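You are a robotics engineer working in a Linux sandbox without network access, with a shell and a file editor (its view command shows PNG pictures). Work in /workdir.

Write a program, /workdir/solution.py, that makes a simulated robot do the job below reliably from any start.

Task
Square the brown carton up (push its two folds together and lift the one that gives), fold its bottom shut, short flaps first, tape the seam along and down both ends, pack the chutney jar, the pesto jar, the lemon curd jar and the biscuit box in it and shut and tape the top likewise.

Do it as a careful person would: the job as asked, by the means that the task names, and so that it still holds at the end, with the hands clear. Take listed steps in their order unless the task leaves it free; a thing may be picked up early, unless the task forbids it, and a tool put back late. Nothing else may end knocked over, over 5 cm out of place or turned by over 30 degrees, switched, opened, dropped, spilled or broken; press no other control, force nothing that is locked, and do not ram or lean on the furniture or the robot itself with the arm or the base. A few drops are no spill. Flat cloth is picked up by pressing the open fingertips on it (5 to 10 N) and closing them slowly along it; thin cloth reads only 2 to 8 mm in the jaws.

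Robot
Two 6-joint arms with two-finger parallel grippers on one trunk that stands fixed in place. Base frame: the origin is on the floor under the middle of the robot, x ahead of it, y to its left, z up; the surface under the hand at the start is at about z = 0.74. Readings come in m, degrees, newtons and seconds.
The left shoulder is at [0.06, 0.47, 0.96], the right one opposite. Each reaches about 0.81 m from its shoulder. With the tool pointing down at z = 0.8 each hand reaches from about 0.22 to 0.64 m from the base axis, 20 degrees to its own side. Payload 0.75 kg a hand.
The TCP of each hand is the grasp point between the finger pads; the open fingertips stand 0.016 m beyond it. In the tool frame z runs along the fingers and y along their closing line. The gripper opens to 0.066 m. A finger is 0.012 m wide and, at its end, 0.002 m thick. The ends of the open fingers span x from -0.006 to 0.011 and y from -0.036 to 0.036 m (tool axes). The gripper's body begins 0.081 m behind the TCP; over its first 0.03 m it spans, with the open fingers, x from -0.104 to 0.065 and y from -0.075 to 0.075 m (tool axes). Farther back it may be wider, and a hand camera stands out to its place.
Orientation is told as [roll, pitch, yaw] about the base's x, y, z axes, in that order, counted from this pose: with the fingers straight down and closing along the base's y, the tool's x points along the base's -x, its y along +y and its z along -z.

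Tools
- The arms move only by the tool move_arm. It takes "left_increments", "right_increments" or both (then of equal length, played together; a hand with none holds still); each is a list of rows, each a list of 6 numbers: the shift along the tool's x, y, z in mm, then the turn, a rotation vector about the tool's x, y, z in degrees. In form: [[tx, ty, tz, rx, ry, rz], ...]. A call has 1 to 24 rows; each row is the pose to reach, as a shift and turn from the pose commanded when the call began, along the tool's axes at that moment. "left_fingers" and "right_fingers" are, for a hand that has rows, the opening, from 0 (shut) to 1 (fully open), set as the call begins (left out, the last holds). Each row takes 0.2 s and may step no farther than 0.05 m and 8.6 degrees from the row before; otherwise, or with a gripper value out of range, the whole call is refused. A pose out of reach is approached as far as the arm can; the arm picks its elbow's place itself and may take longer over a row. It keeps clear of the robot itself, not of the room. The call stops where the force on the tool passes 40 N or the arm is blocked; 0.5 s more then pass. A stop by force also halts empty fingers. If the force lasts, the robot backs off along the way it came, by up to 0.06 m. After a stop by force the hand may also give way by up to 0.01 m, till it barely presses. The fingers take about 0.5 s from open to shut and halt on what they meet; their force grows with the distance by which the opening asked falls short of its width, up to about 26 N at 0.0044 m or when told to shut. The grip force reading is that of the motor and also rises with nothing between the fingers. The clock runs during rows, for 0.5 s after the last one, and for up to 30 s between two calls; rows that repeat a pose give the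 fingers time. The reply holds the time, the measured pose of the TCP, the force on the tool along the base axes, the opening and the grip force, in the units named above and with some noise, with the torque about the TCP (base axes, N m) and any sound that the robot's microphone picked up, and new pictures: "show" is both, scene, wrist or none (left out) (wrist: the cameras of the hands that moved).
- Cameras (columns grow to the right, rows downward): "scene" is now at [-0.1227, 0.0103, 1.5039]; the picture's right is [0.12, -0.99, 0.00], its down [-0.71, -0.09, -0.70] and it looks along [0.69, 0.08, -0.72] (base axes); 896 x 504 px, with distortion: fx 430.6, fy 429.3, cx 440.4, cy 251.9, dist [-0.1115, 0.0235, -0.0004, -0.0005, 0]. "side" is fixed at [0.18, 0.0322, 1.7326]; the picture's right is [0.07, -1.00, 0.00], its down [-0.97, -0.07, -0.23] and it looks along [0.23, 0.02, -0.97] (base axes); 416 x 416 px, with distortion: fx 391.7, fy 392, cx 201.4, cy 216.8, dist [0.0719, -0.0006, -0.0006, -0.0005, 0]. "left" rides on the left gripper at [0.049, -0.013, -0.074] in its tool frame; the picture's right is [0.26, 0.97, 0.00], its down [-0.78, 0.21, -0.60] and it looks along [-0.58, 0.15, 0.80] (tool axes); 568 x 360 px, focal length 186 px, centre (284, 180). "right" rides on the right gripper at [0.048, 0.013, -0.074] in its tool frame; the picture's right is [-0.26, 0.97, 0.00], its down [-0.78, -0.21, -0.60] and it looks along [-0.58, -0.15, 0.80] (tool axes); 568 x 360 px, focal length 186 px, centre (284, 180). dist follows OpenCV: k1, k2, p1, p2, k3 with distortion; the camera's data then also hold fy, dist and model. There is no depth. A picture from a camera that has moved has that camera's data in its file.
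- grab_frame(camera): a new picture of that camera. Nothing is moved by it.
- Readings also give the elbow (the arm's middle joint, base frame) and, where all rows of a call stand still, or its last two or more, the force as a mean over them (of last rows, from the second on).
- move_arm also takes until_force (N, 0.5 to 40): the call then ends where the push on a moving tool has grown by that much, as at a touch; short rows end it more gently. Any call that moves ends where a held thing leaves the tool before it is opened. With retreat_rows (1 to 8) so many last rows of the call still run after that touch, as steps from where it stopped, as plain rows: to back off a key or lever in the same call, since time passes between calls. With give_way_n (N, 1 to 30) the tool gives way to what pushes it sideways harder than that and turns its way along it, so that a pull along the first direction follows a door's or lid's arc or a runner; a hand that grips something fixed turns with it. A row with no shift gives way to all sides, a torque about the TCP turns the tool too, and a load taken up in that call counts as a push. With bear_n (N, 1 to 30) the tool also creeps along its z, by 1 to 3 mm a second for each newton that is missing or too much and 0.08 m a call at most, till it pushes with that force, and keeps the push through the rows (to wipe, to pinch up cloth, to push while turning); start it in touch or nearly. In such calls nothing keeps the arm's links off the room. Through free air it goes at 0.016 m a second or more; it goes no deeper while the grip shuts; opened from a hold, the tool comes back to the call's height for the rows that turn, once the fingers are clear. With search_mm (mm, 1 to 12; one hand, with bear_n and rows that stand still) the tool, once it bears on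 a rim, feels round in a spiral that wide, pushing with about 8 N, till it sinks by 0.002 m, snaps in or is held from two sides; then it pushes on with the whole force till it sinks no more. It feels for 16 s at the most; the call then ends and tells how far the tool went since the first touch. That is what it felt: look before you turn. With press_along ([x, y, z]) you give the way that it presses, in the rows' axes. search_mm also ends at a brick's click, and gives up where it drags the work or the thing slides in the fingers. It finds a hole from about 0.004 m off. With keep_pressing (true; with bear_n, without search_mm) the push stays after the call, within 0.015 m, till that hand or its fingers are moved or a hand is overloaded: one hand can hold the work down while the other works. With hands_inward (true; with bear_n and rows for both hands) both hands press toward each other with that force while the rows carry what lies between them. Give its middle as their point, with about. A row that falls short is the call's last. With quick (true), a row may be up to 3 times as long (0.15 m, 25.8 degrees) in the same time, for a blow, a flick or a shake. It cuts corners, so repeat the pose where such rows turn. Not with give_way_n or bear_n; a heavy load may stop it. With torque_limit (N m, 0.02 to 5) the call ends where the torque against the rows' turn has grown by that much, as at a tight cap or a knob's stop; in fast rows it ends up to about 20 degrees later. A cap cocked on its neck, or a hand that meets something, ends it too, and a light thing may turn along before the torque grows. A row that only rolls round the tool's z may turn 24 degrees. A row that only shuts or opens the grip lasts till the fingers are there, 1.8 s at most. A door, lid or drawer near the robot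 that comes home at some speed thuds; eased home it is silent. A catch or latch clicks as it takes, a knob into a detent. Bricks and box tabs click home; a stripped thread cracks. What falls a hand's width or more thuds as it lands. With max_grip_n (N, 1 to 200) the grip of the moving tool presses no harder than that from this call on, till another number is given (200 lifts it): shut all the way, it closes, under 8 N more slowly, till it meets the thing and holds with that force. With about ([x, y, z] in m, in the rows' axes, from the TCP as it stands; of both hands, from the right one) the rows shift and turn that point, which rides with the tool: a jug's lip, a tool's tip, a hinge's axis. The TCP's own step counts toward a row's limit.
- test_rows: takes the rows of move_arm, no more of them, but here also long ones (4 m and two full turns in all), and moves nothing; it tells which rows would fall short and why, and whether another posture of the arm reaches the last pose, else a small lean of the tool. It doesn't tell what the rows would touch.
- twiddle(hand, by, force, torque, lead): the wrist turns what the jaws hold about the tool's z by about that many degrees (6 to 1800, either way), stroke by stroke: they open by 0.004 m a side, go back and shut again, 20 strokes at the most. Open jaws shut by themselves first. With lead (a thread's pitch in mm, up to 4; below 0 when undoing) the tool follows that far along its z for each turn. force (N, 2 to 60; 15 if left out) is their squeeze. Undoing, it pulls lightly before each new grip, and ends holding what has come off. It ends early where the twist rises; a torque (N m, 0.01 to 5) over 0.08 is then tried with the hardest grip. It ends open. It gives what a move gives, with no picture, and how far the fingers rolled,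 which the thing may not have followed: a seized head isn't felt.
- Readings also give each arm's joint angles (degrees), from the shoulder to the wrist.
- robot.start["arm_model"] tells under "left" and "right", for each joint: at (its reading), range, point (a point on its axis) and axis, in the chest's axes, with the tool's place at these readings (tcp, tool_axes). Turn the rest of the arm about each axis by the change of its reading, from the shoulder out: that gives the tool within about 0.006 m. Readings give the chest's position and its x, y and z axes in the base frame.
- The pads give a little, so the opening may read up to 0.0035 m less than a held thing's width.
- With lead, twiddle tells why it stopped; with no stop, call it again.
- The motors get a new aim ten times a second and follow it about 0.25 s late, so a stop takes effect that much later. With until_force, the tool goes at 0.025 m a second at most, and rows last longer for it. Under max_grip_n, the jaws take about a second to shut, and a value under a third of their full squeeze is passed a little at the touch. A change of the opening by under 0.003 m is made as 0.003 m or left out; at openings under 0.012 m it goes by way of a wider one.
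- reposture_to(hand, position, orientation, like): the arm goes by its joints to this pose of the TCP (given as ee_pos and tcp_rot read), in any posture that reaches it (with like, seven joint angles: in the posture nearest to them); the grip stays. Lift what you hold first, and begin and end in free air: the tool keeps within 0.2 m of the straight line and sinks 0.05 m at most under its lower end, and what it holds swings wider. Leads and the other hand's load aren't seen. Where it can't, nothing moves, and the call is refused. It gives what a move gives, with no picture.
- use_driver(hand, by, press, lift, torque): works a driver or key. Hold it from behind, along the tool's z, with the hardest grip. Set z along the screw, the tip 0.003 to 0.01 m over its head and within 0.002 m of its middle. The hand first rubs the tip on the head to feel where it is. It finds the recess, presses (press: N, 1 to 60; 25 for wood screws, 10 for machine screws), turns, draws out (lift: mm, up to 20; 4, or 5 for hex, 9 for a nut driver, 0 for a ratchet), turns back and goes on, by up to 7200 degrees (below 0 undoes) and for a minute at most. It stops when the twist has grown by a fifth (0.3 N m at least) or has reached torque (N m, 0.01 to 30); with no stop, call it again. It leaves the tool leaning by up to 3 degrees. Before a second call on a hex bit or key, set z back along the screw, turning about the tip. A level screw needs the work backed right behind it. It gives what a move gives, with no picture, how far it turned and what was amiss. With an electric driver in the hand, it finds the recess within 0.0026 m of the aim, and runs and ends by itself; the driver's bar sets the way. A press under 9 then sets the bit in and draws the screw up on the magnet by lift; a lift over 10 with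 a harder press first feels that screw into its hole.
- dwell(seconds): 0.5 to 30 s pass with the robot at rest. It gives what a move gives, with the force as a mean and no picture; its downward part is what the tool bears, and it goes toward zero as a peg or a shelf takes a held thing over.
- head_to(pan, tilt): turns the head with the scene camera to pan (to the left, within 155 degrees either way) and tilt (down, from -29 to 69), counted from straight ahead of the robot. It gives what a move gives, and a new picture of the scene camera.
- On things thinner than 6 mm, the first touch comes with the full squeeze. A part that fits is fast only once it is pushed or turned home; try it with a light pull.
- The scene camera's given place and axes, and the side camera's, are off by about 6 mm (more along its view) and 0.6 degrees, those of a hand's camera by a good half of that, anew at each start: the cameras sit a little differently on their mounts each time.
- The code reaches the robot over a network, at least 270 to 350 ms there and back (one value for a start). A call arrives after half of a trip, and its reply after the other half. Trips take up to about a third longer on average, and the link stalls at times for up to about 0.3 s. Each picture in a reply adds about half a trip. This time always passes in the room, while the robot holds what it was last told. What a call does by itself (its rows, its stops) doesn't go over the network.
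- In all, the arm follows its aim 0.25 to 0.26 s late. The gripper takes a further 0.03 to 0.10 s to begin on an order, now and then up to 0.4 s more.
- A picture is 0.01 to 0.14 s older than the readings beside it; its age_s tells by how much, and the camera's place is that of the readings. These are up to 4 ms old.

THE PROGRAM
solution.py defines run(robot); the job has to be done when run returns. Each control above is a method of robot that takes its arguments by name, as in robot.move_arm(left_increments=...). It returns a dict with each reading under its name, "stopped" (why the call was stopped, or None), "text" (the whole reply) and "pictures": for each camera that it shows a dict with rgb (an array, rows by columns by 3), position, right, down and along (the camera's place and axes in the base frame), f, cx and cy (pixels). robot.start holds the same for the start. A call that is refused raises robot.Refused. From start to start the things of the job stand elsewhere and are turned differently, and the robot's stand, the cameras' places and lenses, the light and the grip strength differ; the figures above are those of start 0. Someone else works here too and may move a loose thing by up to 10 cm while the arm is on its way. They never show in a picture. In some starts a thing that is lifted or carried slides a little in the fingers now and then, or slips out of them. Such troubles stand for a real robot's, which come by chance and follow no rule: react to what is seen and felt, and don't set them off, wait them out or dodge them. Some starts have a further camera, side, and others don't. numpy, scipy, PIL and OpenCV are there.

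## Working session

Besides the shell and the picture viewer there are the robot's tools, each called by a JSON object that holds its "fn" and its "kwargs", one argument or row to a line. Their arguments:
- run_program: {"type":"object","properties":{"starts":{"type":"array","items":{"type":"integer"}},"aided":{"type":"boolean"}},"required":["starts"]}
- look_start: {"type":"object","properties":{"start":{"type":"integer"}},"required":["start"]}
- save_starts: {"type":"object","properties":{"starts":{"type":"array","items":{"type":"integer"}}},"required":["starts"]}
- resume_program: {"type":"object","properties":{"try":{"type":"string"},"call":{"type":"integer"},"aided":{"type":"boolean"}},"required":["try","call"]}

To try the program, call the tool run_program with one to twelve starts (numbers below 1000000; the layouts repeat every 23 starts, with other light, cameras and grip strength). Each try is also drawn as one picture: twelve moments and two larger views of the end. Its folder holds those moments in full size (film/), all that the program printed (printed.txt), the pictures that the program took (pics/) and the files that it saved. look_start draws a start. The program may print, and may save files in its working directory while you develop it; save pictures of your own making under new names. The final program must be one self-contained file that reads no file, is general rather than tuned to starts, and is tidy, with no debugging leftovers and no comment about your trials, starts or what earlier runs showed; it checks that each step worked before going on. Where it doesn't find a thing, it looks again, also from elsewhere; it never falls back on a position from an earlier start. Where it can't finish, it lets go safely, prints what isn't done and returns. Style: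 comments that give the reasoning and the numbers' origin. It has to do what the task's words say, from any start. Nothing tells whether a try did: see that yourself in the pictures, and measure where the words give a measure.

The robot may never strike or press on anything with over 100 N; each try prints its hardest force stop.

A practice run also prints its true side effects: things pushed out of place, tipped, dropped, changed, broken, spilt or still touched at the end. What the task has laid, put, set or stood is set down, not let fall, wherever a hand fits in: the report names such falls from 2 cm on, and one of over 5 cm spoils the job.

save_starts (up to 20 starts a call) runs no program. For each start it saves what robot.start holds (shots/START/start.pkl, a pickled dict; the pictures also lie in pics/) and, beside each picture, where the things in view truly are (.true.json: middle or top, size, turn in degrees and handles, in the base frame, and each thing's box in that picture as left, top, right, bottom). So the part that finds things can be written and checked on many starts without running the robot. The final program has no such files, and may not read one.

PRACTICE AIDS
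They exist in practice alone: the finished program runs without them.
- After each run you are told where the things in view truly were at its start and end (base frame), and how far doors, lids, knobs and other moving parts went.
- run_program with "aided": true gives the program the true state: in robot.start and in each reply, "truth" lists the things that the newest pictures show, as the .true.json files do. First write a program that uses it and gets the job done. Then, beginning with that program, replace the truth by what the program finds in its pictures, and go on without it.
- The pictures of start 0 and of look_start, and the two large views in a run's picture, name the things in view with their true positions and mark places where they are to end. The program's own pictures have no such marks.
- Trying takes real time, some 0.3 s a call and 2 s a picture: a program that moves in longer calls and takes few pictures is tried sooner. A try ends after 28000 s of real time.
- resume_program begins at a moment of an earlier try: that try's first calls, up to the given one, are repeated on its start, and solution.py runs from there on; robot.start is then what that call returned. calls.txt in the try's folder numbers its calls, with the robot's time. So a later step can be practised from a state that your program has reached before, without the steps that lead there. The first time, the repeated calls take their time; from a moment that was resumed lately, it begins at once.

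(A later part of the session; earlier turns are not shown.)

View /workdir/v/m.png

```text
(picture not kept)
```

```bash
cd /workdir && SED='s/ 866\) / /; s/fold_//' ./TR 101_start10 216 243; SED='s/ 866\) / /; s/fold_//' ./TR 101_start5 254 335
```

```text
217 short_flaps:1400 r(449 -138 1020) lag(-2 0 1) F(-11 -9 -5) T (393 -99 yaw 161 c81 u(14 15 -2 -8)
219 short_flaps:1400 l(293 -68 1017) lag(4 1 -0) F(-0 8 -1) T (393 -99 yaw 161 c81 u(14 15 -2 -8)
221 short_flaps:1401 l(293 -68 966) lag(4 0 1) F(-0 -0 3) r(449 -139 970) lag(-2 1 1) F(10 10 2) T (393 -99 yaw 161 c81 u(14 15 -2 -8)
223 short_flaps:1401 l(300 -66 965) lag(-3 -2 2) F(-2 8 -0) r(448 -140 971) lag(-0 1 0) F(11 11 3) T (393 -99 yaw 161 c81 u(14 15 -2 -8)
225 short_flaps:1404 l(321 -74 959) lag(-3 -1 -1) F(-6 10 2) r(430 -132 963) lag(-1 0 2) F(11 5 0) T (398 -104 yaw 160 c78 u(26 30 -3 -8)
227 short_flaps:1404 l(330 -83 951) lag(3 3 -7) F(-6 10 7) r(416 -128 953) lag(-3 3 1) F(12 8 4) T (397 -108 yaw 159 c78 u(42 46 -7 -9)
229 short_flaps:1404 l(335 -89 945) lag(6 5 -14) F(-9 10 12) r(409 -127 945) lag(-5 5 -3) F(12 4 7) T (397 -110 yaw 159 c79 u(53 56 -12 -14)
231 short_flaps:1404 l(336 -92 941) lag(8 7 -25) F(-7 6 22) r(405 -126 937) lag(-7 6 -9) F(6 2 11) T (396 -112 yaw 159 c79 u(60 64 -16 -20)
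233 short_flaps:1404 l(344 -90 937) lag(1 4 -26) F(-6 5 25) r(406 -124 928) lag(-9 5 -13) F(1 -3 22) T (400 -110 yaw 159 c81 u(66 74 -16 -26)
235 short_flaps:1409 l(344 -90 936) lag(1 5 -29) F(-6 6 28) r(406 -124 926) lag(-9 5 -16) F(1 -2 28) g64.7 T (400 -110 yaw 159 c81 u(68 75 -17 -28)
237 short_flaps:1409 l(344 -90 935) lag(1 5 -33) F(-8 6 31) r(407 -125 925) lag(-9 5 -19) F(-0 -3 32) g63.8 T (400 -110 yaw 159 c81 u(69 76 -18 -30)
239 short_flaps:1409 l(345 -91 934) lag(-0 5 -36) F(-7 8 34) r(407 -124 924) lag(-10 5 -22) F(-1 -4 37) g63.8 T (401 -110 yaw 159 c82 u(70 76 -19 -31)
241 short_flaps:1409 l(349 -89 934) lag(-4 4 -41) F(-1 1 3) r(411 -127 925) lag(-13 7 -27) F(0 -1 1) T (406 -111 yaw 160 c84 u(71 76 -10 -16)

255 short_flaps:1411 r(363 -97 912) lag(-1 2 3) F(8 8 3) T (356 -84 yaw 157 c88 u(109 91 -2 -10)
257 short_flaps:1411 r(363 -98 912) lag(2 -1 4) F(6 8 3) T (356 -84 yaw 157 c88 u(109 92 -2 -10)
259 short_flaps:1411 r(362 -99 912) lag(6 -2 3) F(6 10 3) T (356 -85 yaw 157 c88 u(110 92 -2 -10)
261 short_flaps:1411 r(366 -99 914) lag(6 -4 1) F(-6 -4 1) T (356 -85 yaw 157 c88 u(110 89 -2 -10)
263 short_flaps:1411 r(366 -99 915) lag(5 -5 1) F(3 6 2) T (356 -85 yaw 157 c88 u(110 89 -2 -10)
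265 short_flaps:1411 r(366 -99 915) lag(2 -1 1) F(5 5 1) T (356 -85 yaw 157 c88 u(111 89 -2 -10)
267 short_flaps:1412 l(244 -33 1023) lag(1 -2 -2) F(2 -1 -3) T (356 -85 yaw 157 c88 u(76 89 -2 -10)
269 short_flaps:1413 r(366 -101 910) lag(2 0 3) F(6 6 6) g64.8 T (356 -85 yaw 157 c88 u(80 95 -2 -10)
271 short_flaps:1414 l(247 83 1060) lag(-2 2 1) F(1 -7 0) T (354 -86 yaw 157 c88 u(80 95 -2 -10)
273 short_flaps:1415 l(300 270 1066) lag(-2 -0 -0) F(2 -1 -3) T (354 -86 yaw 157 c88 u(80 95 -2 -10)
276 left_flap:1432 l(422 49 1018) lag(-1 -2 0) F(-7 5 0) T (354 -86 yaw 157 c88 u(80 95 -2 -10)
278 left_flap:1433 l(408 22 966) lag(0 -2 2) F(1 -0 2) T (354 -87 yaw 157 c88 u(80 95 -2 -10)
280 left_flap:1433 l(409 21 965) lag(-0 -2 3) F(-7 4 2) T (354 -87 yaw 157 c88 u(80 95 -2 -10)
282 left_flap:1435 l(396 1 969) lag(8 6 3) F(-2 3 -2) T (354 -87 yaw 157 c88 u(80 95 -2 -10)
284 left_flap:1435 l(392 -12 976) lag(5 5 1) F(-6 7 2) T (354 -87 yaw 157 c88 u(80 95 -2 -4)
286 left_flap:1435 l(391 -20 976) lag(2 3 1) F(-7 7 1) T (354 -88 867) yaw 156 c88 u(80 95 -2 2)
288 left_flap:1435 l(389 -28 975) lag(0 1 1) F(-7 9 1) T (355 -89 yaw 156 c88 u(80 95 -2 10)
290 left_flap:1435 l(387 -36 974) lag(-2 -1 -1) F(-7 10 3) T (355 -90 yaw 156 c88 u(80 94 -2 18)
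292 left_flap:1435 l(384 -45 971) lag(-3 -1 -3) F(-6 10 5) T (355 -90 yaw 155 c87 u(80 94 -2 27)
294 left_flap:1435 l(383 -51 969) lag(-5 -2 -7) F(-7 11 7) T (355 -95 yaw 155 c87 u(80 94 -2 29)
296 left_flap:1435 l(385 -56 965) lag(-9 -3 -9) F(-4 10 9) T (353 -99 yaw 154 c87 u(80 94 -2 30)
299 left_flap:1439 r(357 -119 1014) lag(3 -0 -2) F(0 1 -4) T (337 -131 yaw 158 c90 u(70 74 -2 8)
301 left_flap:1441 l(368 -69 941) lag(5 4 6) F(6 -4 -4) T (335 -139 yaw 158 c90 u(69 73 -2 8)
303 left_flap:1441 l(367 -73 932) lag(3 2 3) F(-4 5 -0) T (334 -143 yaw 157 c90 u(69 73 -2 8)
305 left_flap:1441 l(369 -72 911) lag(0 -1 7) F(-7 8 1) T (333 -144 yaw 157 c90 u(69 73 -2 8)
307 left_flap:1441 l(369 -71 902) lag(0 -2 9) F(1 -1 3) T (333 -144 yaw 157 c90 u(69 73 -2 8)
309 left_flap:1442 l(367 -70 893) lag(2 -3 15) F(1 -1 4) T (333 -144 yaw 157 c90 u(69 73 -2 8)
311 right_flap:1448 r(326 -191 1031) lag(0 -0 1) F(6 5 2) T (333 -144 yaw 157 c90 u(69 73 -2 8)
314 right_flap:1458 r(328 -248 1020) lag(0 -1 1) F(6 2 1) T (333 -144 yaw 157 c90 u(69 73 -2 8)
316 right_flap:1459 r(327 -249 968) lag(1 1 3) F(1 0 3) T (333 -144 yaw 157 c90 u(69 73 -2 8)
318 right_flap:1459 r(329 -247 971) lag(-1 -1 -1) F(-4 -1 -0) T (333 -144 yaw 157 c90 u(69 73 -2 8)
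320 right_flap:1463 r(337 -227 977) lag(-1 -3 -3) F(-5 -4 -1) T (334 -143 867) yaw 157 tilt 1 c90 u(69 71 1 8)
322 right_flap:1463 r(342 -219 976) lag(-2 -3 -3) F(-6 -3 0) T (336 -141 868) yaw 158 tilt 2 c90 u(69 71 4 8)
324 right_flap:1463 r(345 -214 974) lag(-2 -1 -2) F(-6 -6 0) T (339 -140 871) yaw 160 tilt 4 c90 u(69 71 6 8)
326 right_flap:1463 r(351 -208 969) lag(-3 3 -1) F(-6 -7 0) T (345 -141 876) yaw 163 tilt 7 c90 u(69 71 7 8)
328 right_flap:1463 r(357 -200 959) lag(-4 6 -0) F(-5 -8 2) T (357 -140 887) yaw 168 tilt 20 c90 u(69 70 1 8)
330 right_flap:1463 r(366 -197 948) lag(-9 13 -1) F(-7 -13 7) T (365 -133 880) yaw 167 tilt 17 c90 u(68 64 1 7)
332 right_flap:1463 r(373 -193 943) lag(-12 15 -10) F(-11 -19 22) T (372 -127 878) yaw 167 tilt 16 c90 u(68 57 1 6)
334 right_flap:1463 r(379 -193 943) lag(-17 18 -25) F(-2 -2 2) T (377 -127 878) yaw 168 tilt 16 c92 u(68 56 1 2)
```

```bash
cd /workdir; wc -l src/*; cat mk.sh; cat dev/x.py; cat src/a_core.py
```

```text
  347 src/a_core.py
  305 src/b_vision.py
  118 src/b_vision2.py
  183 src/c_room.py
  345 src/d_square.py
  195 src/e_flaps.py
  124 src/f_tape.py
   82 src/g_turn.py
  154 src/h_pack.py
 1853 total
#!/bin/bash
cd /workdir; cat src/*.py dev/hooks.py "$@" > solution.py; python3 -m py_compile solution.py
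WATCH=('fold_short_flaps','fold_left_flap','fold_right_flap','hold_seam','lay_tape','turn_over','loosen_short_flaps','bend_square')
STEPS=[get_ready,open_tube,square_up,loosen_short_flaps,fold_short_flaps,fold_left_flap,fold_right_flap,hold_seam,take_gun,lay_tape,return_gun,
       turn_over,spread_flaps,pack,fold_short_flaps,fold_left_flap,fold_right_flap,hold_seam,take_gun,lay_tape,return_gun]
def run(robot):
    dev(robot,STEPS)
import contextlib
import functools
import itertools
import re
import warnings

import cv2
import numpy as np
from scipy import ndimage, optimize
from scipy.spatial.transform import Rotation

warnings.filterwarnings("ignore", message="Gimbal lock")


class Failed(Exception):
    """A step did not work."""


class Stopped(Failed):
    """The robot ended a move early: by force, blocked, or because a held thing left the hand."""


# ----------------------------------------------------------------------------
# Geometry.  A pose is a pair (position, rotation matrix) in the base frame.
# ----------------------------------------------------------------------------
X, Y, Z = np.eye(3)
FINGERS_DOWN = np.diag([-1.0, 1.0, -1.0])


def vec(*parts):
    return np.array(parts, float)


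def unit(v):
    return np.asarray(v, float) / np.linalg.norm(v)


def flat(v):
    return np.asarray(v, float) * (1, 1, 0)


def heading(degrees):
    return vec(np.cos(np.radians(degrees)), np.sin(np.radians(degrees)), 0)


def bearing(v):
    return float(np.degrees(np.arctan2(v[1], v[0])))


def wrap(degrees, period=360):
    return (degrees + period / 2) % period - period / 2


def spin(degrees):
    return cv2.Rodrigues(np.radians(vec(*degrees)))[0]


def turn(axis, degrees):
    return spin(unit(axis) * degrees)


def rotvec(matrix):
    return np.degrees(Rotation.from_matrix(matrix).as_rotvec())


def tool_axes(along, back):
    """Tool frame whose fingers point `along` and whose x (the camera's side) is nearest to `back`."""
    z = unit(along)
    x = unit(back - (back @ z) * z)
    return np.column_stack([x, np.cross(z, x), z])


def leaning(toward, tilt):
    """Fingers `tilt` degrees up from straight down toward a level direction, camera below."""
    s, c = np.sin(np.radians(tilt)), np.cos(np.radians(tilt))
    return tool_axes(toward * s - Z * c, -toward * c - Z * s)


TIP = 0.016  # the fingertips stand this far beyond the TCP


def tips_at(point, axes):
    return point - axes[:, 2] * TIP, axes


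# ----------------------------------------------------------------------------
# The arms.  Link lengths and joint ranges are those of robot.start["arm_model"].
# ----------------------------------------------------------------------------
UPPER_ARM = vec(0.05955, 0, 0.3)
FOREARM, HAND = 0.3, 0.1998
REACH = 0.596  # from shoulder to wrist, 1 cm short of the straight arm
RANGES = np.array([[-175, 175], [-104, 70], [2, 178], [-175, 175], [-105, 126], [-175, 175]], float)
STIFFNESS = vec(84, 265, 240, 64, 120, 20)  # N m / rad, from the force readings while pressing


class Arm:
    """Kinematics of one arm, and the command that brings its soft joints to a wanted pose."""

    def __init__(self, name):
        self.name = name
        self.sign = 1 if name == "right" else -1
        self.shoulder = vec(0.06, -0.47 * self.sign, 0.96)
        self.nose = Z * TIP  # the point that pushes, in the tool's frame
        self.load = 0.0, self.nose  # weight (N) and middle of what the hand holds
        self.offsets = np.zeros(6)  # true joint angles minus read ones, see calibrate()

    def read(self, reply):
        name = self.name
        axes = Rotation.from_euler("xyz", reply[name + "_tcp_rot"], degrees=True).as_matrix()
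        self.told = vec(*reply[name + "_ee_pos"]), axes @ FINGERS_DOWN
        self.told_joints = np.delete(vec(*reply[name + "_joint angles"]), 2)
        self.pose = self.corrected(self.told, self.told_joints, self.offsets)
        self.joints = self.told_joints + self.offsets
        self.force = vec(*reply[name + "_wrist_force"])
        self.gap = reply[name + "_finger_gap"]

    def corrected(self, pose, q, offsets):
        """Where a thing on the hand truly is that is told to be at `pose` with the joints reading q."""
        told, true = self.chain(q)[2], self.chain(q + offsets)[2]
        change = true[1] @ told[1].T
        return true[0] + change @ (pose[0] - told[0]), change @ pose[1]

    def take_stock(self):
        """After a stop the robot's command is the measured pose."""
        self.goal, self.sent = self.pose, self.told
        self.goal_joints = self.joints
        self.lean = np.zeros(6)
        self.trim = np.zeros(6)
        self.push = np.zeros(3)

    def chain(self, q):
        """Elbow, wrist and tool pose at these joint angles."""
        axes = turn(Z, self.sign * q[0]) @ turn(Y, q[1])
        elbow = self.shoulder + axes @ UPPER_ARM
        axes = axes @ turn(Y, q[2] - 90)
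        wrist = elbow + axes[:, 0] * FOREARM
        axes = axes @ turn(X, self.sign * q[3]) @ turn(Y, q[4]) @ turn(X, self.sign * q[5])
        return elbow, wrist, (wrist + axes[:, 0] * HAND, axes[:, ::-1] * (-1, 1, 1))

    def postures(self, pose):
        """The two elbow-up solutions (wrist plain, wrist flipped), or none when out of reach."""
        position, axes = pose
        wrist = position - axes[:, 2] * HAND - self.shoulder
        upper, span, out = np.linalg.norm(UPPER_ARM), np.linalg.norm(wrist), np.hypot(*wrist[:2])
        cosine = (upper ** 2 + span ** 2 - FOREARM ** 2) / (2 * upper * span)
        if abs(cosine) > 1:
            return []
        rise = np.arctan2(wrist[2], out) + np.arccos(cosine)
        slope = np.degrees(np.arctan2(wrist[2] - upper * np.sin(rise), out - upper * np.cos(rise)))
        shoulder = 90 - np.degrees(rise + np.arctan2(UPPER_ARM[0], UPPER_ARM[2]))
        forearm = turn(Z, bearing(wrist)) @ turn(Y, -slope)
        a, b, c = Rotation.from_matrix(forearm.T @ (axes * (-1, 1, 1))[:, ::-1]).as_euler("XYX", degrees=True)
        arm = self.sign * bearing(wrist), shoulder, 90 - slope - shoulder
        return [vec(*arm, self.sign * a, b, self.sign * c),
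                vec(*arm, wrap(self.sign * a + 180), -b, wrap(self.sign * c + 180))]

    def posture(self, pose):
        """The posture with the plain wrist, which all steps use."""
        found = self.postures(self.within_reach(pose))
        if not found or room(found[0] - self.offsets) < 0:
            raise Failed(f"the {self.name} arm cannot reach {np.round(pose[0], 3)}")
        return found[0]

    def within_reach(self, pose):
        """The pose, leaning about its fingertips toward the shoulder as far as the arm's length asks."""
        tips = pose[0] + pose[1][:, 2] * TIP
        for lean in range(50):
            axes = turn(np.cross(tips - self.shoulder, Z), lean) @ pose[1]
            if np.linalg.norm(tips - axes[:, 2] * (HAND + TIP) - self.shoulder) <= REACH:
                break
        return tips_at(tips, axes)

    def nearest(self, pose, q):
        """The posture that a continuous motion from q takes; rolls may run past their ranges."""
        found = [q + wrap(p - q) for p in self.postures(pose)]
        return min(found, key=lambda p: np.abs(p - q).sum()) if found else None

    def aim(self, pose, fade=True):
        """Make `pose` the goal and return the command for it: goal plus sag plus friction lag."""
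        q = self.nearest(pose, self.goal_joints)
        if q is None or room(q - self.offsets) < 0:
            raise Failed(f"the {self.name} arm cannot reach {np.round(pose[0], 3)}")
        self.lean = np.clip(self.lean + (q - self.goal_joints) / 0.2, -1, 1)
        if fade:  # a correction only holds near the place where it was measured
            self.trim = self.trim * np.exp(-np.linalg.norm(pose[0] - self.goal[0]) / 0.15)
        self.goal, self.goal_joints = pose, q
        # Fitted to the joint readings in free air: gravity pulls shoulder and elbow down, and a moving
        # joint trails by its friction, which in the shoulder grows with the hand's lever (degrees).
        lever = np.linalg.norm(flat(pose[0] - pose[1][:, 2] * HAND * 0.6 - self.shoulder))
        sag = vec(0, 2.75 * lever - 0.25, 0.5, 0, 0, 0)
        friction = vec(0.15, 1.8 * lever - 0.05, 0.53, 0.2, 0.22, 0.22)
        give = self.give(q, self.push, self.nose) + self.give(q, Z * self.load[0], self.load[1])
        command = q - self.offsets - sag + self.lean * friction + self.trim + give
        return self.chain(np.clip(command, *RANGES.T))[2]

    def give(self, q, force, point):
        """By how many degrees the joints must be sent past q for this point of the tool to exert this force."""
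        if not force.any():
            return 0
        points = [pose[0] + pose[1] @ point for *_, pose in map(self.chain, [q, *(q + np.eye(6) * 0.1)])]
        return np.degrees((points[1:] - points[0]) @ force / np.radians(0.1) / STIFFNESS)

    @property
    def lag(self):
        """How far the tool has stayed behind its goal: about 2 mm in free air, more against a thing."""
        return self.goal[0] - self.pose[0]

    @property
    def tips(self):
        return self.pose[0] + self.pose[1][:, 2] * TIP

    def shifted(self, by):
        return self.goal[0] + by, self.goal[1]


def room(q):
    """Degrees left to the nearest joint limit."""
    return float(np.minimum(q - RANGES[:, 0], RANGES[:, 1] - q).min())


def between(start, end, count):
    swing = Rotation.from_matrix(start[1].T @ end[1]).as_rotvec()
    return [(start[0] + (end[0] - start[0]) * t, start[1] @ Rotation.from_rotvec(swing * t).as_matrix())
            for t in np.arange(1, count + 1) / count]


def increment(base, pose):
    return [*map(float, base[1].T @ (pose[0] - base[0]) * 1000), *map(float, rotvec(base[1].T @ pose[1]))]


class Body:
    """Both arms, moved by poses in the base frame."""

    def __init__(self, robot):
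        self.robot = robot
        self.left, self.right = self.arms = Arm("left"), Arm("right")
        self.heard = []
        for arm in self.arms:
            arm.read(robot.start)
            arm.take_stock()

    def call(self, name, **arguments):
        reply = getattr(self.robot, name)(**arguments)
        if "left_ee_pos" in reply:
            for arm in self.arms:
                arm.read(reply)
        for line in reply["text"].splitlines():
            if line.startswith("heard"):
                self.heard += re.findall("rip|snap|thud", line)
        return reply

    def reposture(self, arm, q):
        """Go to these joint angles by the robot's own planner, which also makes the command known."""
        arm.goal_joints, arm.lean, arm.trim = q, np.zeros(6), np.zeros(6)
        position, axes = arm.sent = arm.aim(arm.chain(q)[2])
        self.call("reposture_to", hand=arm.name, position=position.tolist(), like=np.insert(q, 2, 0).tolist(),
                  orientation=Rotation.from_matrix(axes @ FINGERS_DOWN).as_euler("xyz", degrees=True).tolist())

    def move(self, paths, step=0.03, swing=6.0, fingers=None, push=None, rest=0, **options):
        """Play {arm: pose or list of poses} together.

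        step (m) and swing (degrees) limit a row of 0.2 s; rest adds rows that stand still;
        push is {arm: force} that the fingertips are to exert from the first of the poses on.
        """
        fingers, push = fingers or {}, push or {}
        paths = {arm: [arm.within_reach(pose) for pose in ([path] if isinstance(path, tuple) else path)]
                 for arm, path in paths.items()}
        for arm in (*fingers, *push):
            paths.setdefault(arm, [arm.goal])
        rows = {arm: [] for arm in paths}
        for i in range(max(map(len, paths.values()))):
            ends = {arm: path[min(i, len(path) - 1)] for arm, path in paths.items()}
            gains = {arm: push.get(arm, arm.push) - arm.push for arm in paths}
            count = int(np.ceil(max(max(np.linalg.norm(end[0] - arm.goal[0]) / step, np.linalg.norm(gains[arm]) / 4,
                                        np.linalg.norm(rotvec(arm.goal[1].T @ end[1])) / swing, 1)
                                    for arm, end in ends.items()) - 1e-6))
            for arm, end in ends.items():
                for pose in between(arm.goal, end, count):
                    arm.push = arm.push + gains[arm] / count
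                    rows[arm].append(arm.aim(pose))
        self.send({arm: poses + poses[-1:] * rest for arm, poses in rows.items()}, fingers, **options)

    def send(self, commands, fingers=None, **options):
        """Send {arm: commanded poses}, with rows added where a step is over the robot's limit."""
        rows = {arm: [arm.sent] for arm in commands}
        for poses in zip(*commands.values()):
            steps = [increment(rows[arm][-1], pose) for arm, pose in zip(rows, poses)]
            count = 1 + int(max(max(np.linalg.norm(step[:3]) / 49, np.linalg.norm(step[3:]) / 8.4) for step in steps))
            for arm, pose in zip(rows, poses):
                rows[arm] += between(rows[arm][-1], pose, count)
        for first in range(1, len(next(iter(rows.values()))), 24):
            arguments = dict(options)
            for arm, poses in rows.items():
                batch = poses[first:first + 24]
                arguments[arm.name + "_increments"] = [increment(arm.sent, pose) for pose in batch]
                arm.sent = batch[-1]
                if fingers and arm in fingers and first == 1:
                    arguments[arm.name + "_fingers"] = float(fingers[arm])
            reply = self.call("move_arm", **arguments)
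            stopped = reply["stopped"] or ("out of reach" if "out of reach" in reply["text"] else None)
            if stopped:
                for arm in rows:
                    arm.take_stock()
                raise Stopped(stopped)

    def settle(self, *arms):
        """In free air: take out what the readings show to be left of the error."""
        rows = {}
        for arm in arms:
            error = arm.goal_joints - arm.nearest(arm.pose, arm.goal_joints)
            error[3:] *= abs(arm.goal_joints[4]) > 12  # a straight wrist's rolls are ill-defined
            lean = np.clip(arm.lean + error / 0.2, -1, 1)
            arm.lean, arm.trim = lean, np.clip(arm.trim + 0.8 * error, -2.5, 2.5)
            rows[arm] = [arm.aim(arm.goal)]
        self.send(rows)

    def place(self, paths, **options):
        """Move through free air and settle."""
        self.move(paths, **options)
        self.settle(*paths)

    def grip(self, fingers, **options):
        self.move({}, fingers=fingers, rest=3, **options)

    def travel(self, targets, **options):
        """Go by the joints to {arm: joint angles or pose}; the caller sees to it that the way is free."""
        targets = {arm: arm.posture(aim) if isinstance(aim, tuple) else aim for arm, aim in targets.items()}
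        count = max(np.max(np.abs(q - arm.goal_joints) / (3.5, 3, 4, 5, 4, 6)) for arm, q in targets.items())
        shares = np.linspace(0, 1, int(count) + 2)[1:]
        self.move({arm: [arm.chain(arm.goal_joints + (q - arm.goal_joints) * t)[2] for t in shares]
                   for arm, q in targets.items()}, step=0.045, swing=7.5, **options)

    def feel(self, ways, reach, lag=0.004, step=0.004):
        """Advance {arm: direction} in steps till each arm trails by `lag`, so touches something.

        The force readings carry up to 15 N of friction, while the pose readings are steady.
        Returns the arms that touched within `reach`.
        """
        ways, touched = dict(ways), []
        for _ in range(int(np.ceil(reach / step))):
            self.move({arm: arm.shifted(way * step) for arm, way in ways.items()})
            for arm in [arm for arm, way in ways.items() if arm.lag @ way > lag]:
                touched.append(arm)
                del ways[arm]
            if not ways:
                break
        return touched
```

```bash
cd /workdir; cat src/b_vision.py
```

```text
# ----------------------------------------------------------------------------
# The carton: a parallelogram of four walls with a flap at either end of each.
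# ----------------------------------------------------------------------------
TABLE = 0.74
LENGTH, WIDTH, HEIGHT, FLAP, BOARD = 0.2, 0.15, 0.101, 0.074, 0.0035
NEAR, FAR, RIGHT, LEFT = range(4)  # the sides of the standing carton, as the robot sees them
SLOT = 0.003  # a flap is this much shorter than its wall at either end


class Carton:
    """`axes` are the long walls' direction, the one across them and the tube's axis.

    `corner` is the angle between the walls, 90 being square.  `upper` and `lower` hold the flaps'
    angles, by side: 0 in line with the wall, 90 shut.
    """

    def __init__(self, centre, axes, corner=90.0, upper=0.0, lower=0.0):
        self.centre, self.axes, self.corner = centre, axes, corner
        self.upper, self.lower = np.ones(4) * upper, np.ones(4) * lower
        self.along, self.side, self.up = axes.T

    def changed(self, by):
        """by: as changes() gives it.  A change of the corner leaves the left wall where it is."""
        axes, corner = spin(by[3:6]) @ self.axes, self.corner + by[6]
        centre = self.centre + by[:3] + axes @ (heading(corner) - heading(self.corner)) * WIDTH / 2
        return Carton(centre, axes, corner, self.upper + by[7:11], self.lower + by[11:])

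    def but(self, **parts):
        return Carton(**{name: getattr(self, name) for name in ("centre", "axes", "corner", "upper", "lower")} | parts)

    def carried(self, start, end):
        """The carton after the hand that holds it has gone from the pose `start` to the pose `end`."""
        change = end[1] @ start[1].T
        return self.but(centre=end[0] + change @ (self.centre - start[0]), axes=change @ self.axes)

    @property
    def mouth(self):
        """The middle between the upper short flaps' creases."""
        return self.centre + self.up * (HEIGHT / 2 - BOARD)

    def wall(self, side):
        """Middle of the board, outward direction and half the length of a wall."""
        short = self.axes @ heading(self.corner)
        offset, outward, half = ((self.along * LENGTH / 2, np.cross(short, self.up), WIDTH / 2) if side < RIGHT
                                 else (short * WIDTH / 2, self.side, LENGTH / 2))
        sign = -1 if side % 2 else 1
        return self.centre + (offset + outward * BOARD / 2) * sign, outward * sign, half

    def crease(self, side, end=1):
        """Middle of a flap's crease and the direction out of the box.  Short flaps fold one board lower."""
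        middle, outward, _ = self.wall(side)
        return middle + self.up * end * (HEIGHT / 2 - BOARD * (side < RIGHT)), outward

    def boards(self):
        """Middles, axes (length, height, thickness) and half sizes of the twelve boards."""
        middles, axes, halves = [], [], []
        for side in range(4):
            middle, outward, half = self.wall(side)
            length = np.cross(self.up, outward)
            middles.append(middle)
            axes.append([length, self.up, outward])
            halves.append([half, HEIGHT / 2 - BOARD * (side < RIGHT), BOARD / 2])
            for end, angle in ((1, self.upper[side]), (-1, self.lower[side])):
                s, c = np.sin(np.radians(angle)), np.cos(np.radians(angle))
                flap = self.up * end * c - outward * s
                middles.append(middle + self.up * end * halves[side * 3][1] + flap * (FLAP / 2 + 0.001))
                axes.append([length, flap, outward * c + self.up * end * s])
                halves.append([half - SLOT, FLAP / 2, BOARD / 2])
        return np.array(middles), np.array(axes), np.array(halves)


def lying(origin, across, corner=2.0):
    """The carton on its left wall, whose middle is over `origin`; at 2 degrees it is flat, as it comes."""
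    axes = np.column_stack([across, Z, np.cross(across, Z)])
    return Carton(flat(origin) + Z * (TABLE + BOARD) + axes @ heading(corner) * WIDTH / 2, axes, corner)


def standing(place, along, shut=False):
    """The square carton on the edges of its lower flaps, or on its shut bottom."""
    height = TABLE + HEIGHT / 2 + (BOARD / 2 if shut else FLAP + 0.001)
    return Carton(flat(place) + Z * height, np.column_stack([along, np.cross(Z, along), Z]), lower=90.0 * shut)


def changes(shift=0.0, height=0.0, tilt=0.0, yaw=0.0, corner=0.0, upper=0.0, lower=0.0):
    """A carton's 15 freedoms (m and degrees), as a change or as how far each is in doubt."""
    return np.r_[np.ones(2) * shift, height, tilt, tilt, yaw, corner, np.ones(4) * upper, np.ones(4) * lower]


def board_points(boards, which, local):
    middles, axes, halves = boards
    return middles[which] + np.einsum("nij,ni->nj", axes[which], local * halves[which])


def first_hit(boards, eye, rays):
    """In lengths of each ray, where it first meets a board; infinite if nowhere."""
    middles, axes, halves = boards
    start = np.einsum("bij,bj->bi", axes, eye - middles)
    slope = np.einsum("bij,nj->nbi", axes, rays) + 1e-12
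    ends = (-halves - start) / slope, (halves - start) / slope
    enter, leave = np.minimum(*ends).max(2), np.maximum(*ends).min(2)
    return np.where((enter < leave) & (enter > 0), enter, np.inf).min(1)


# ----------------------------------------------------------------------------
# Pictures.
# ----------------------------------------------------------------------------
class View:
    """One picture, with its camera's pose: `axes` has the picture's right, down and along as columns."""

    def __init__(self, picture, camera, arm=None):
        self.camera, self.arm, self.joints = camera, arm, arm and arm.told_joints
        rgb = cv2.GaussianBlur(np.asarray(picture["rgb"], np.float32), (0, 0), 0.7)
        # Table and walls are nearly white: scaled to a grey of 180, they take out cast and exposure.
        pale = rgb[(rgb[..., 2] > 100) & (rgb[..., 0] < 1.45 * rgb[..., 2])]
        self.rgb = rgb * 180 / (np.median(pale, 0) if len(pale) > 3000 else np.float32((185, 172, 152)))
        self.focus = vec(picture["f"], picture.get("fy", picture["f"]))
        self.middle = vec(picture["cx"], picture["cy"]) - 0.5
        self.lens = vec(*picture.get("dist", [0] * 5))
        axes = np.column_stack([picture["right"], picture["down"], picture["along"]])
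        self.told = self.pose = vec(*picture["position"]), Rotation.from_matrix(axes).as_matrix()

    def corrected(self, errors):
        """The camera's pose, given the shift and turn of its mount and then its arm's joint offsets."""
        eye, axes = self.arm.corrected(self.told, self.joints, errors[6:]) if self.arm else self.told
        return eye + axes @ errors[:3], axes @ spin(errors[3:6])

    def project(self, points, pose=None):
        eye, axes = pose or self.pose
        local = (np.atleast_2d(points) - eye) @ axes
        x, y = np.clip(local[:, :2] / np.maximum(local[:, 2:], 1e-3), -2, 2).T
        k1, k2, p1, p2, k3 = self.lens
        r = x * x + y * y
        radial = 1 + r * (k1 + r * (k2 + r * k3))
        return np.column_stack([x * radial + 2 * p1 * x * y + p2 * (r + 2 * x * x),
                                y * radial + 2 * p2 * x * y + p1 * (r + 2 * y * y)]) * self.focus + self.middle

    def rays(self, pixels):
        plain = (np.reshape(pixels, (-1, 1, 2)) - self.middle) / self.focus
        plain = cv2.undistortPoints(plain, np.eye(3), self.lens).reshape(-1, 2)
        return np.column_stack([plain, np.ones(len(plain))]) @ self.pose[1].T

    def at_height(self, pixels, z):
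        eye, rays = self.pose[0], self.rays(pixels)
        return eye + rays * (z - eye[2]) / rays[:, 2:]

    def sample(self, image, pixels):
        """Values of `image` at an array of pixels; not a number outside the picture."""
        maps = np.asarray(pixels, np.float32)
        return cv2.remap(image, maps[..., 0], maps[..., 1], cv2.INTER_LINEAR, borderValue=(np.nan,) * 3)

    def outline(self, boards):
        """Points of the boards' edges that lie against the background, and the outward way in the picture."""
        middles, axes, halves = boards
        which, local, tangent, outward = [], [], [], []
        for board in range(len(middles)):
            for run, across in ((0, 1), (1, 0)):
                count = int(halves[board, run] / 0.003)
                for sign in (1, -1):
                    points = np.zeros((count, 3))
                    points[:, run], points[:, across] = (np.arange(count) + 0.5) / count * 2 - 1, sign
                    which += [board] * count
                    local.append(points)
                    tangent += [axes[board, run]] * count
                    outward += [axes[board, across] * sign] * count
        which, local, tangent, outward = np.array(which), np.vstack(local), np.array(tangent), np.array(outward)
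        eye = self.pose[0]
        away = np.cross(tangent, board_points(boards, which, local) - eye)
        away *= (np.sign((away * outward).sum(1)) / np.linalg.norm(away, axis=1))[:, None]
        local[:, 2] = np.sign((away * axes[which, 2]).sum(1))  # of a board's two faces, the one that shows outermost
        points = board_points(boards, which, local)
        pixels = self.project(points)
        run = self.project(points + tangent * 0.001) - pixels
        normals = run[:, ::-1] * (1, -1) / (np.linalg.norm(run, axis=1, keepdims=True) + 1e-9)
        normals *= np.sign(((self.project(points + away * 0.001) - pixels) * normals).sum(1))[:, None]
        depth = (points - eye) @ self.pose[1][:, 2]
        keep = (depth > 0.03) & (pixels > 3).all(1) & (pixels < np.array(self.rgb.shape[1::-1]) - 4).all(1)
        for beyond in (0.5, 2.5, 5):
            rays = points + away * (depth * beyond / self.focus[0])[:, None] - eye
            keep[keep] = np.isinf(first_hit(boards, eye, rays[keep]))
        return which[keep], local[keep], pixels[keep], normals[keep]

    def edges(self, pixels, normals, reach):
        """How far along its normal each point is from a step from brown to paler, how clear that is, and
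        whether something black is at the point.

        The step is sought in the blue channel, in which card and table differ most.  It needs brown on
        its inner side, which leaves out the black robot.
        """
        if not len(pixels):
            return np.zeros(0), np.zeros(0), np.zeros(0, bool)
        steps = np.arange(-reach - 6, reach + 7)
        lines = pixels[:, None] + normals[:, None] * steps[:, None]
        aside = normals[:, None, ::-1] * (1, -1)
        red, _, blue = np.moveaxis(sum(self.sample(self.rgb, lines + aside * k) for k in (-1, 0, 1)) / 3, 2, 0)
        tint = np.log((red + 6) / (blue + 6))

        def shifted(values, by):
            return values[:, 6 + by:values.shape[1] - 6 + by]

        rise = shifted(blue, 1) - shifted(blue, -1)
        brown = np.fmax.reduce([shifted(tint, k) for k in (-2, -3, -4, -6)])
        paler = np.clip((brown - shifted(tint, 3) - 0.12) / 0.15, 0, 1) * (brown > 0.25)
        clear = np.nan_to_num(np.clip(rise / (shifted(blue, 2) + 10) / 0.25, 0, 1) * paler)
        rise = np.nan_to_num(rise)
        peak = (rise >= np.roll(rise, 1, 1)) & (rise > np.roll(rise, -1, 1))
        peak[:, [0, -1]] = False
        best = np.argmax(clear * peak * np.exp(-(steps[6:-6] / reach) ** 2), 1)
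        rows = np.arange(len(best))
        before, here, after = (rise[rows, np.clip(best + k, 0, 2 * reach)] for k in (-1, 0, 1))
        fine = np.clip((before - after) / (2 * (before - 2 * here + after) - 1e-6), -0.5, 0.5)
        black = (red < 75) & (tint < 0.25)
        return best - reach + fine, (clear * peak)[rows, best], black[:, reach + 2:reach + 11].any(1)

    def brown(self):
        """1 where the picture has the colour of card, -1 where not, 0 where the black robot may hide it."""
        red, green, blue = np.moveaxis(np.log(self.rgb + 6), 2, 0)
        tint = red - blue
        card = (tint > 0.27) & (tint < 0.9) & (red - green > 0.28 * tint) & (red - green < 0.6 * tint)
        return np.where(card, 1, np.where(self.rgb.max(2) < 75, 0, -1)).astype(np.float32)

    def silhouette(self, boards):
        mask = np.zeros(self.rgb.shape[:2], np.uint8)
        corners = np.array(list(itertools.product((-1, 1), repeat=3)))
        for board in range(len(boards[0])):
            pixels = self.project(board_points(boards, np.full(8, board), corners))
            cv2.fillConvexPoly(mask, cv2.convexHull(np.round(pixels).astype(np.int32)), 1)
        return mask

    def search(self, carton, span, swing):
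        """The carton, moved by up to `span` pixels and `swing` degrees, where it covers the most brown."""
        brown, found = np.pad(self.brown(), span, constant_values=-1), []
        for yaw in np.arange(-swing, swing + 1, 5):
            guess = carton.changed(changes(yaw=yaw))
            for reach in (span, 8):  # the second round takes out what perspective has changed
                mask = self.silhouette(guess.boards())
                x, y, w, h = cv2.boundingRect(mask)
                window = brown[y + span - reach:y + span + reach + h, x + span - reach:x + span + reach + w]
                cover = cv2.matchTemplate(window, mask[y:y + h, x:x + w].astype(np.float32), cv2.TM_CCORR)
                _, score, _, best = cv2.minMaxLoc(cover)
                there = self.at_height(self.project(guess.centre) + best - reach, guess.centre[2])[0]
                guess = guess.changed(changes(shift=(there - guess.centre)[:2]))
            found.append((score, guess))
        return max(found, key=lambda entry: entry[0])[1]


class Eyes:
    """The cameras, with what is known of their errors."""

    # Doubt in a mount (m, degrees; twice as much along the view) and in the joints' readings, as the robot's
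    # description gives it, and what calibration leaves over in a single picture.
    SCENE_DOUBT = vec(0.006, 0.006, 0.01, 0.6, 0.6, 0.6, 0, 0, 0, 0, 0, 0)
    HAND_DOUBT = vec(0.003, 0.003, 0.006, 0.35, 0.35, 0.35, 1.0, 0.5, 0.5, 2.5, 1.5, 2.5)
    SLACK = np.repeat((0.001, 0.2, 0), (3, 3, 6))

    def __init__(self, body):
        self.body = body
        self.errors = {camera: np.zeros(12) for camera in ("scene", "left", "right")}

    def look(self, camera="scene"):
        picture = self.body.call("grab_frame", camera=camera)["pictures"][camera]
        view = View(picture, camera, getattr(self.body, camera, None))
        view.pose = view.corrected(self.errors[camera])
        return view

    def fit(self, carton, doubt, views, reaches=(14, 10, 7, 5, 4, 3), learn=False):
        """Bring the carton's outline onto the edges in the pictures; with `learn`, the cameras' errors too.

        Returns the carton and, for each picture, the share of its unhidden outline that lies on an edge.
        """
        cameras = list(self.errors)
        scale = np.concatenate([doubt, self.SCENE_DOUBT * learn, *[self.HAND_DOUBT * learn] * 2,
                                *(self.SLACK * (1 if view.arm else 0.3) for view in views)])
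        state = np.zeros(len(scale))  # in units of the doubt, so that its own weight is 1
        for reach in reaches:
            now = state * scale
            boards = carton.changed(now[:15]).boards()
            nudged = {i: carton.changed(now[:15] + np.eye(15)[i] * doubt * 0.01).boards() for i in np.flatnonzero(doubt)}
            slopes, misses, weights, shares = [], [], [], []
            for index, view in enumerate(views):
                own, slack = 15 + 12 * cameras.index(view.camera), 51 + 12 * index
                errors = self.errors[view.camera] + now[own:own + 12] + now[slack:slack + 12]
                view.pose = view.corrected(errors)
                which, local, pixels, normals = view.outline(boards)
                points = board_points(boards, which, local)
                slope = np.zeros((len(points), len(scale)))
                for i, other in nudged.items():
                    slope[:, i] = ((view.project(board_points(other, which, local)) - pixels) * normals).sum(1) * 100
                for first, i in itertools.product((own, slack), range(12)):
                    if scale[first + i]:
                        pose = view.corrected(errors + np.eye(12)[i] * scale[first + i] * 0.01)
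                        slope[:, first + i] = ((view.project(points, pose) - pixels) * normals).sum(1) * 100
                miss, clear, hidden = view.edges(pixels, normals, reach)
                slopes.append(slope), misses.append(miss), weights.append(clear)
                shares.append(((clear > 0.3) & (abs(miss) < 1.5)).sum() / ((clear > 0.3) | ~hidden).sum().clip(30))
            slope, miss, clear = map(np.concatenate, (slopes, misses, weights))
            step = np.zeros(len(scale))
            for noise in reach / vec(1, 2, 4, 6):  # edges that disagree with the rest count less and less
                weighted = slope.T * clear / (noise ** 2 + (miss - slope @ step) ** 2) / 4
                step = np.linalg.solve(weighted @ slope + np.eye(len(scale)), weighted @ miss - state)
            state += step
        for index, camera in enumerate(cameras):
            self.errors[camera] = self.errors[camera] + (state * scale)[15 + 12 * index:27 + 12 * index]
        return carton.changed((state * scale)[:15]), np.array(shares)
```

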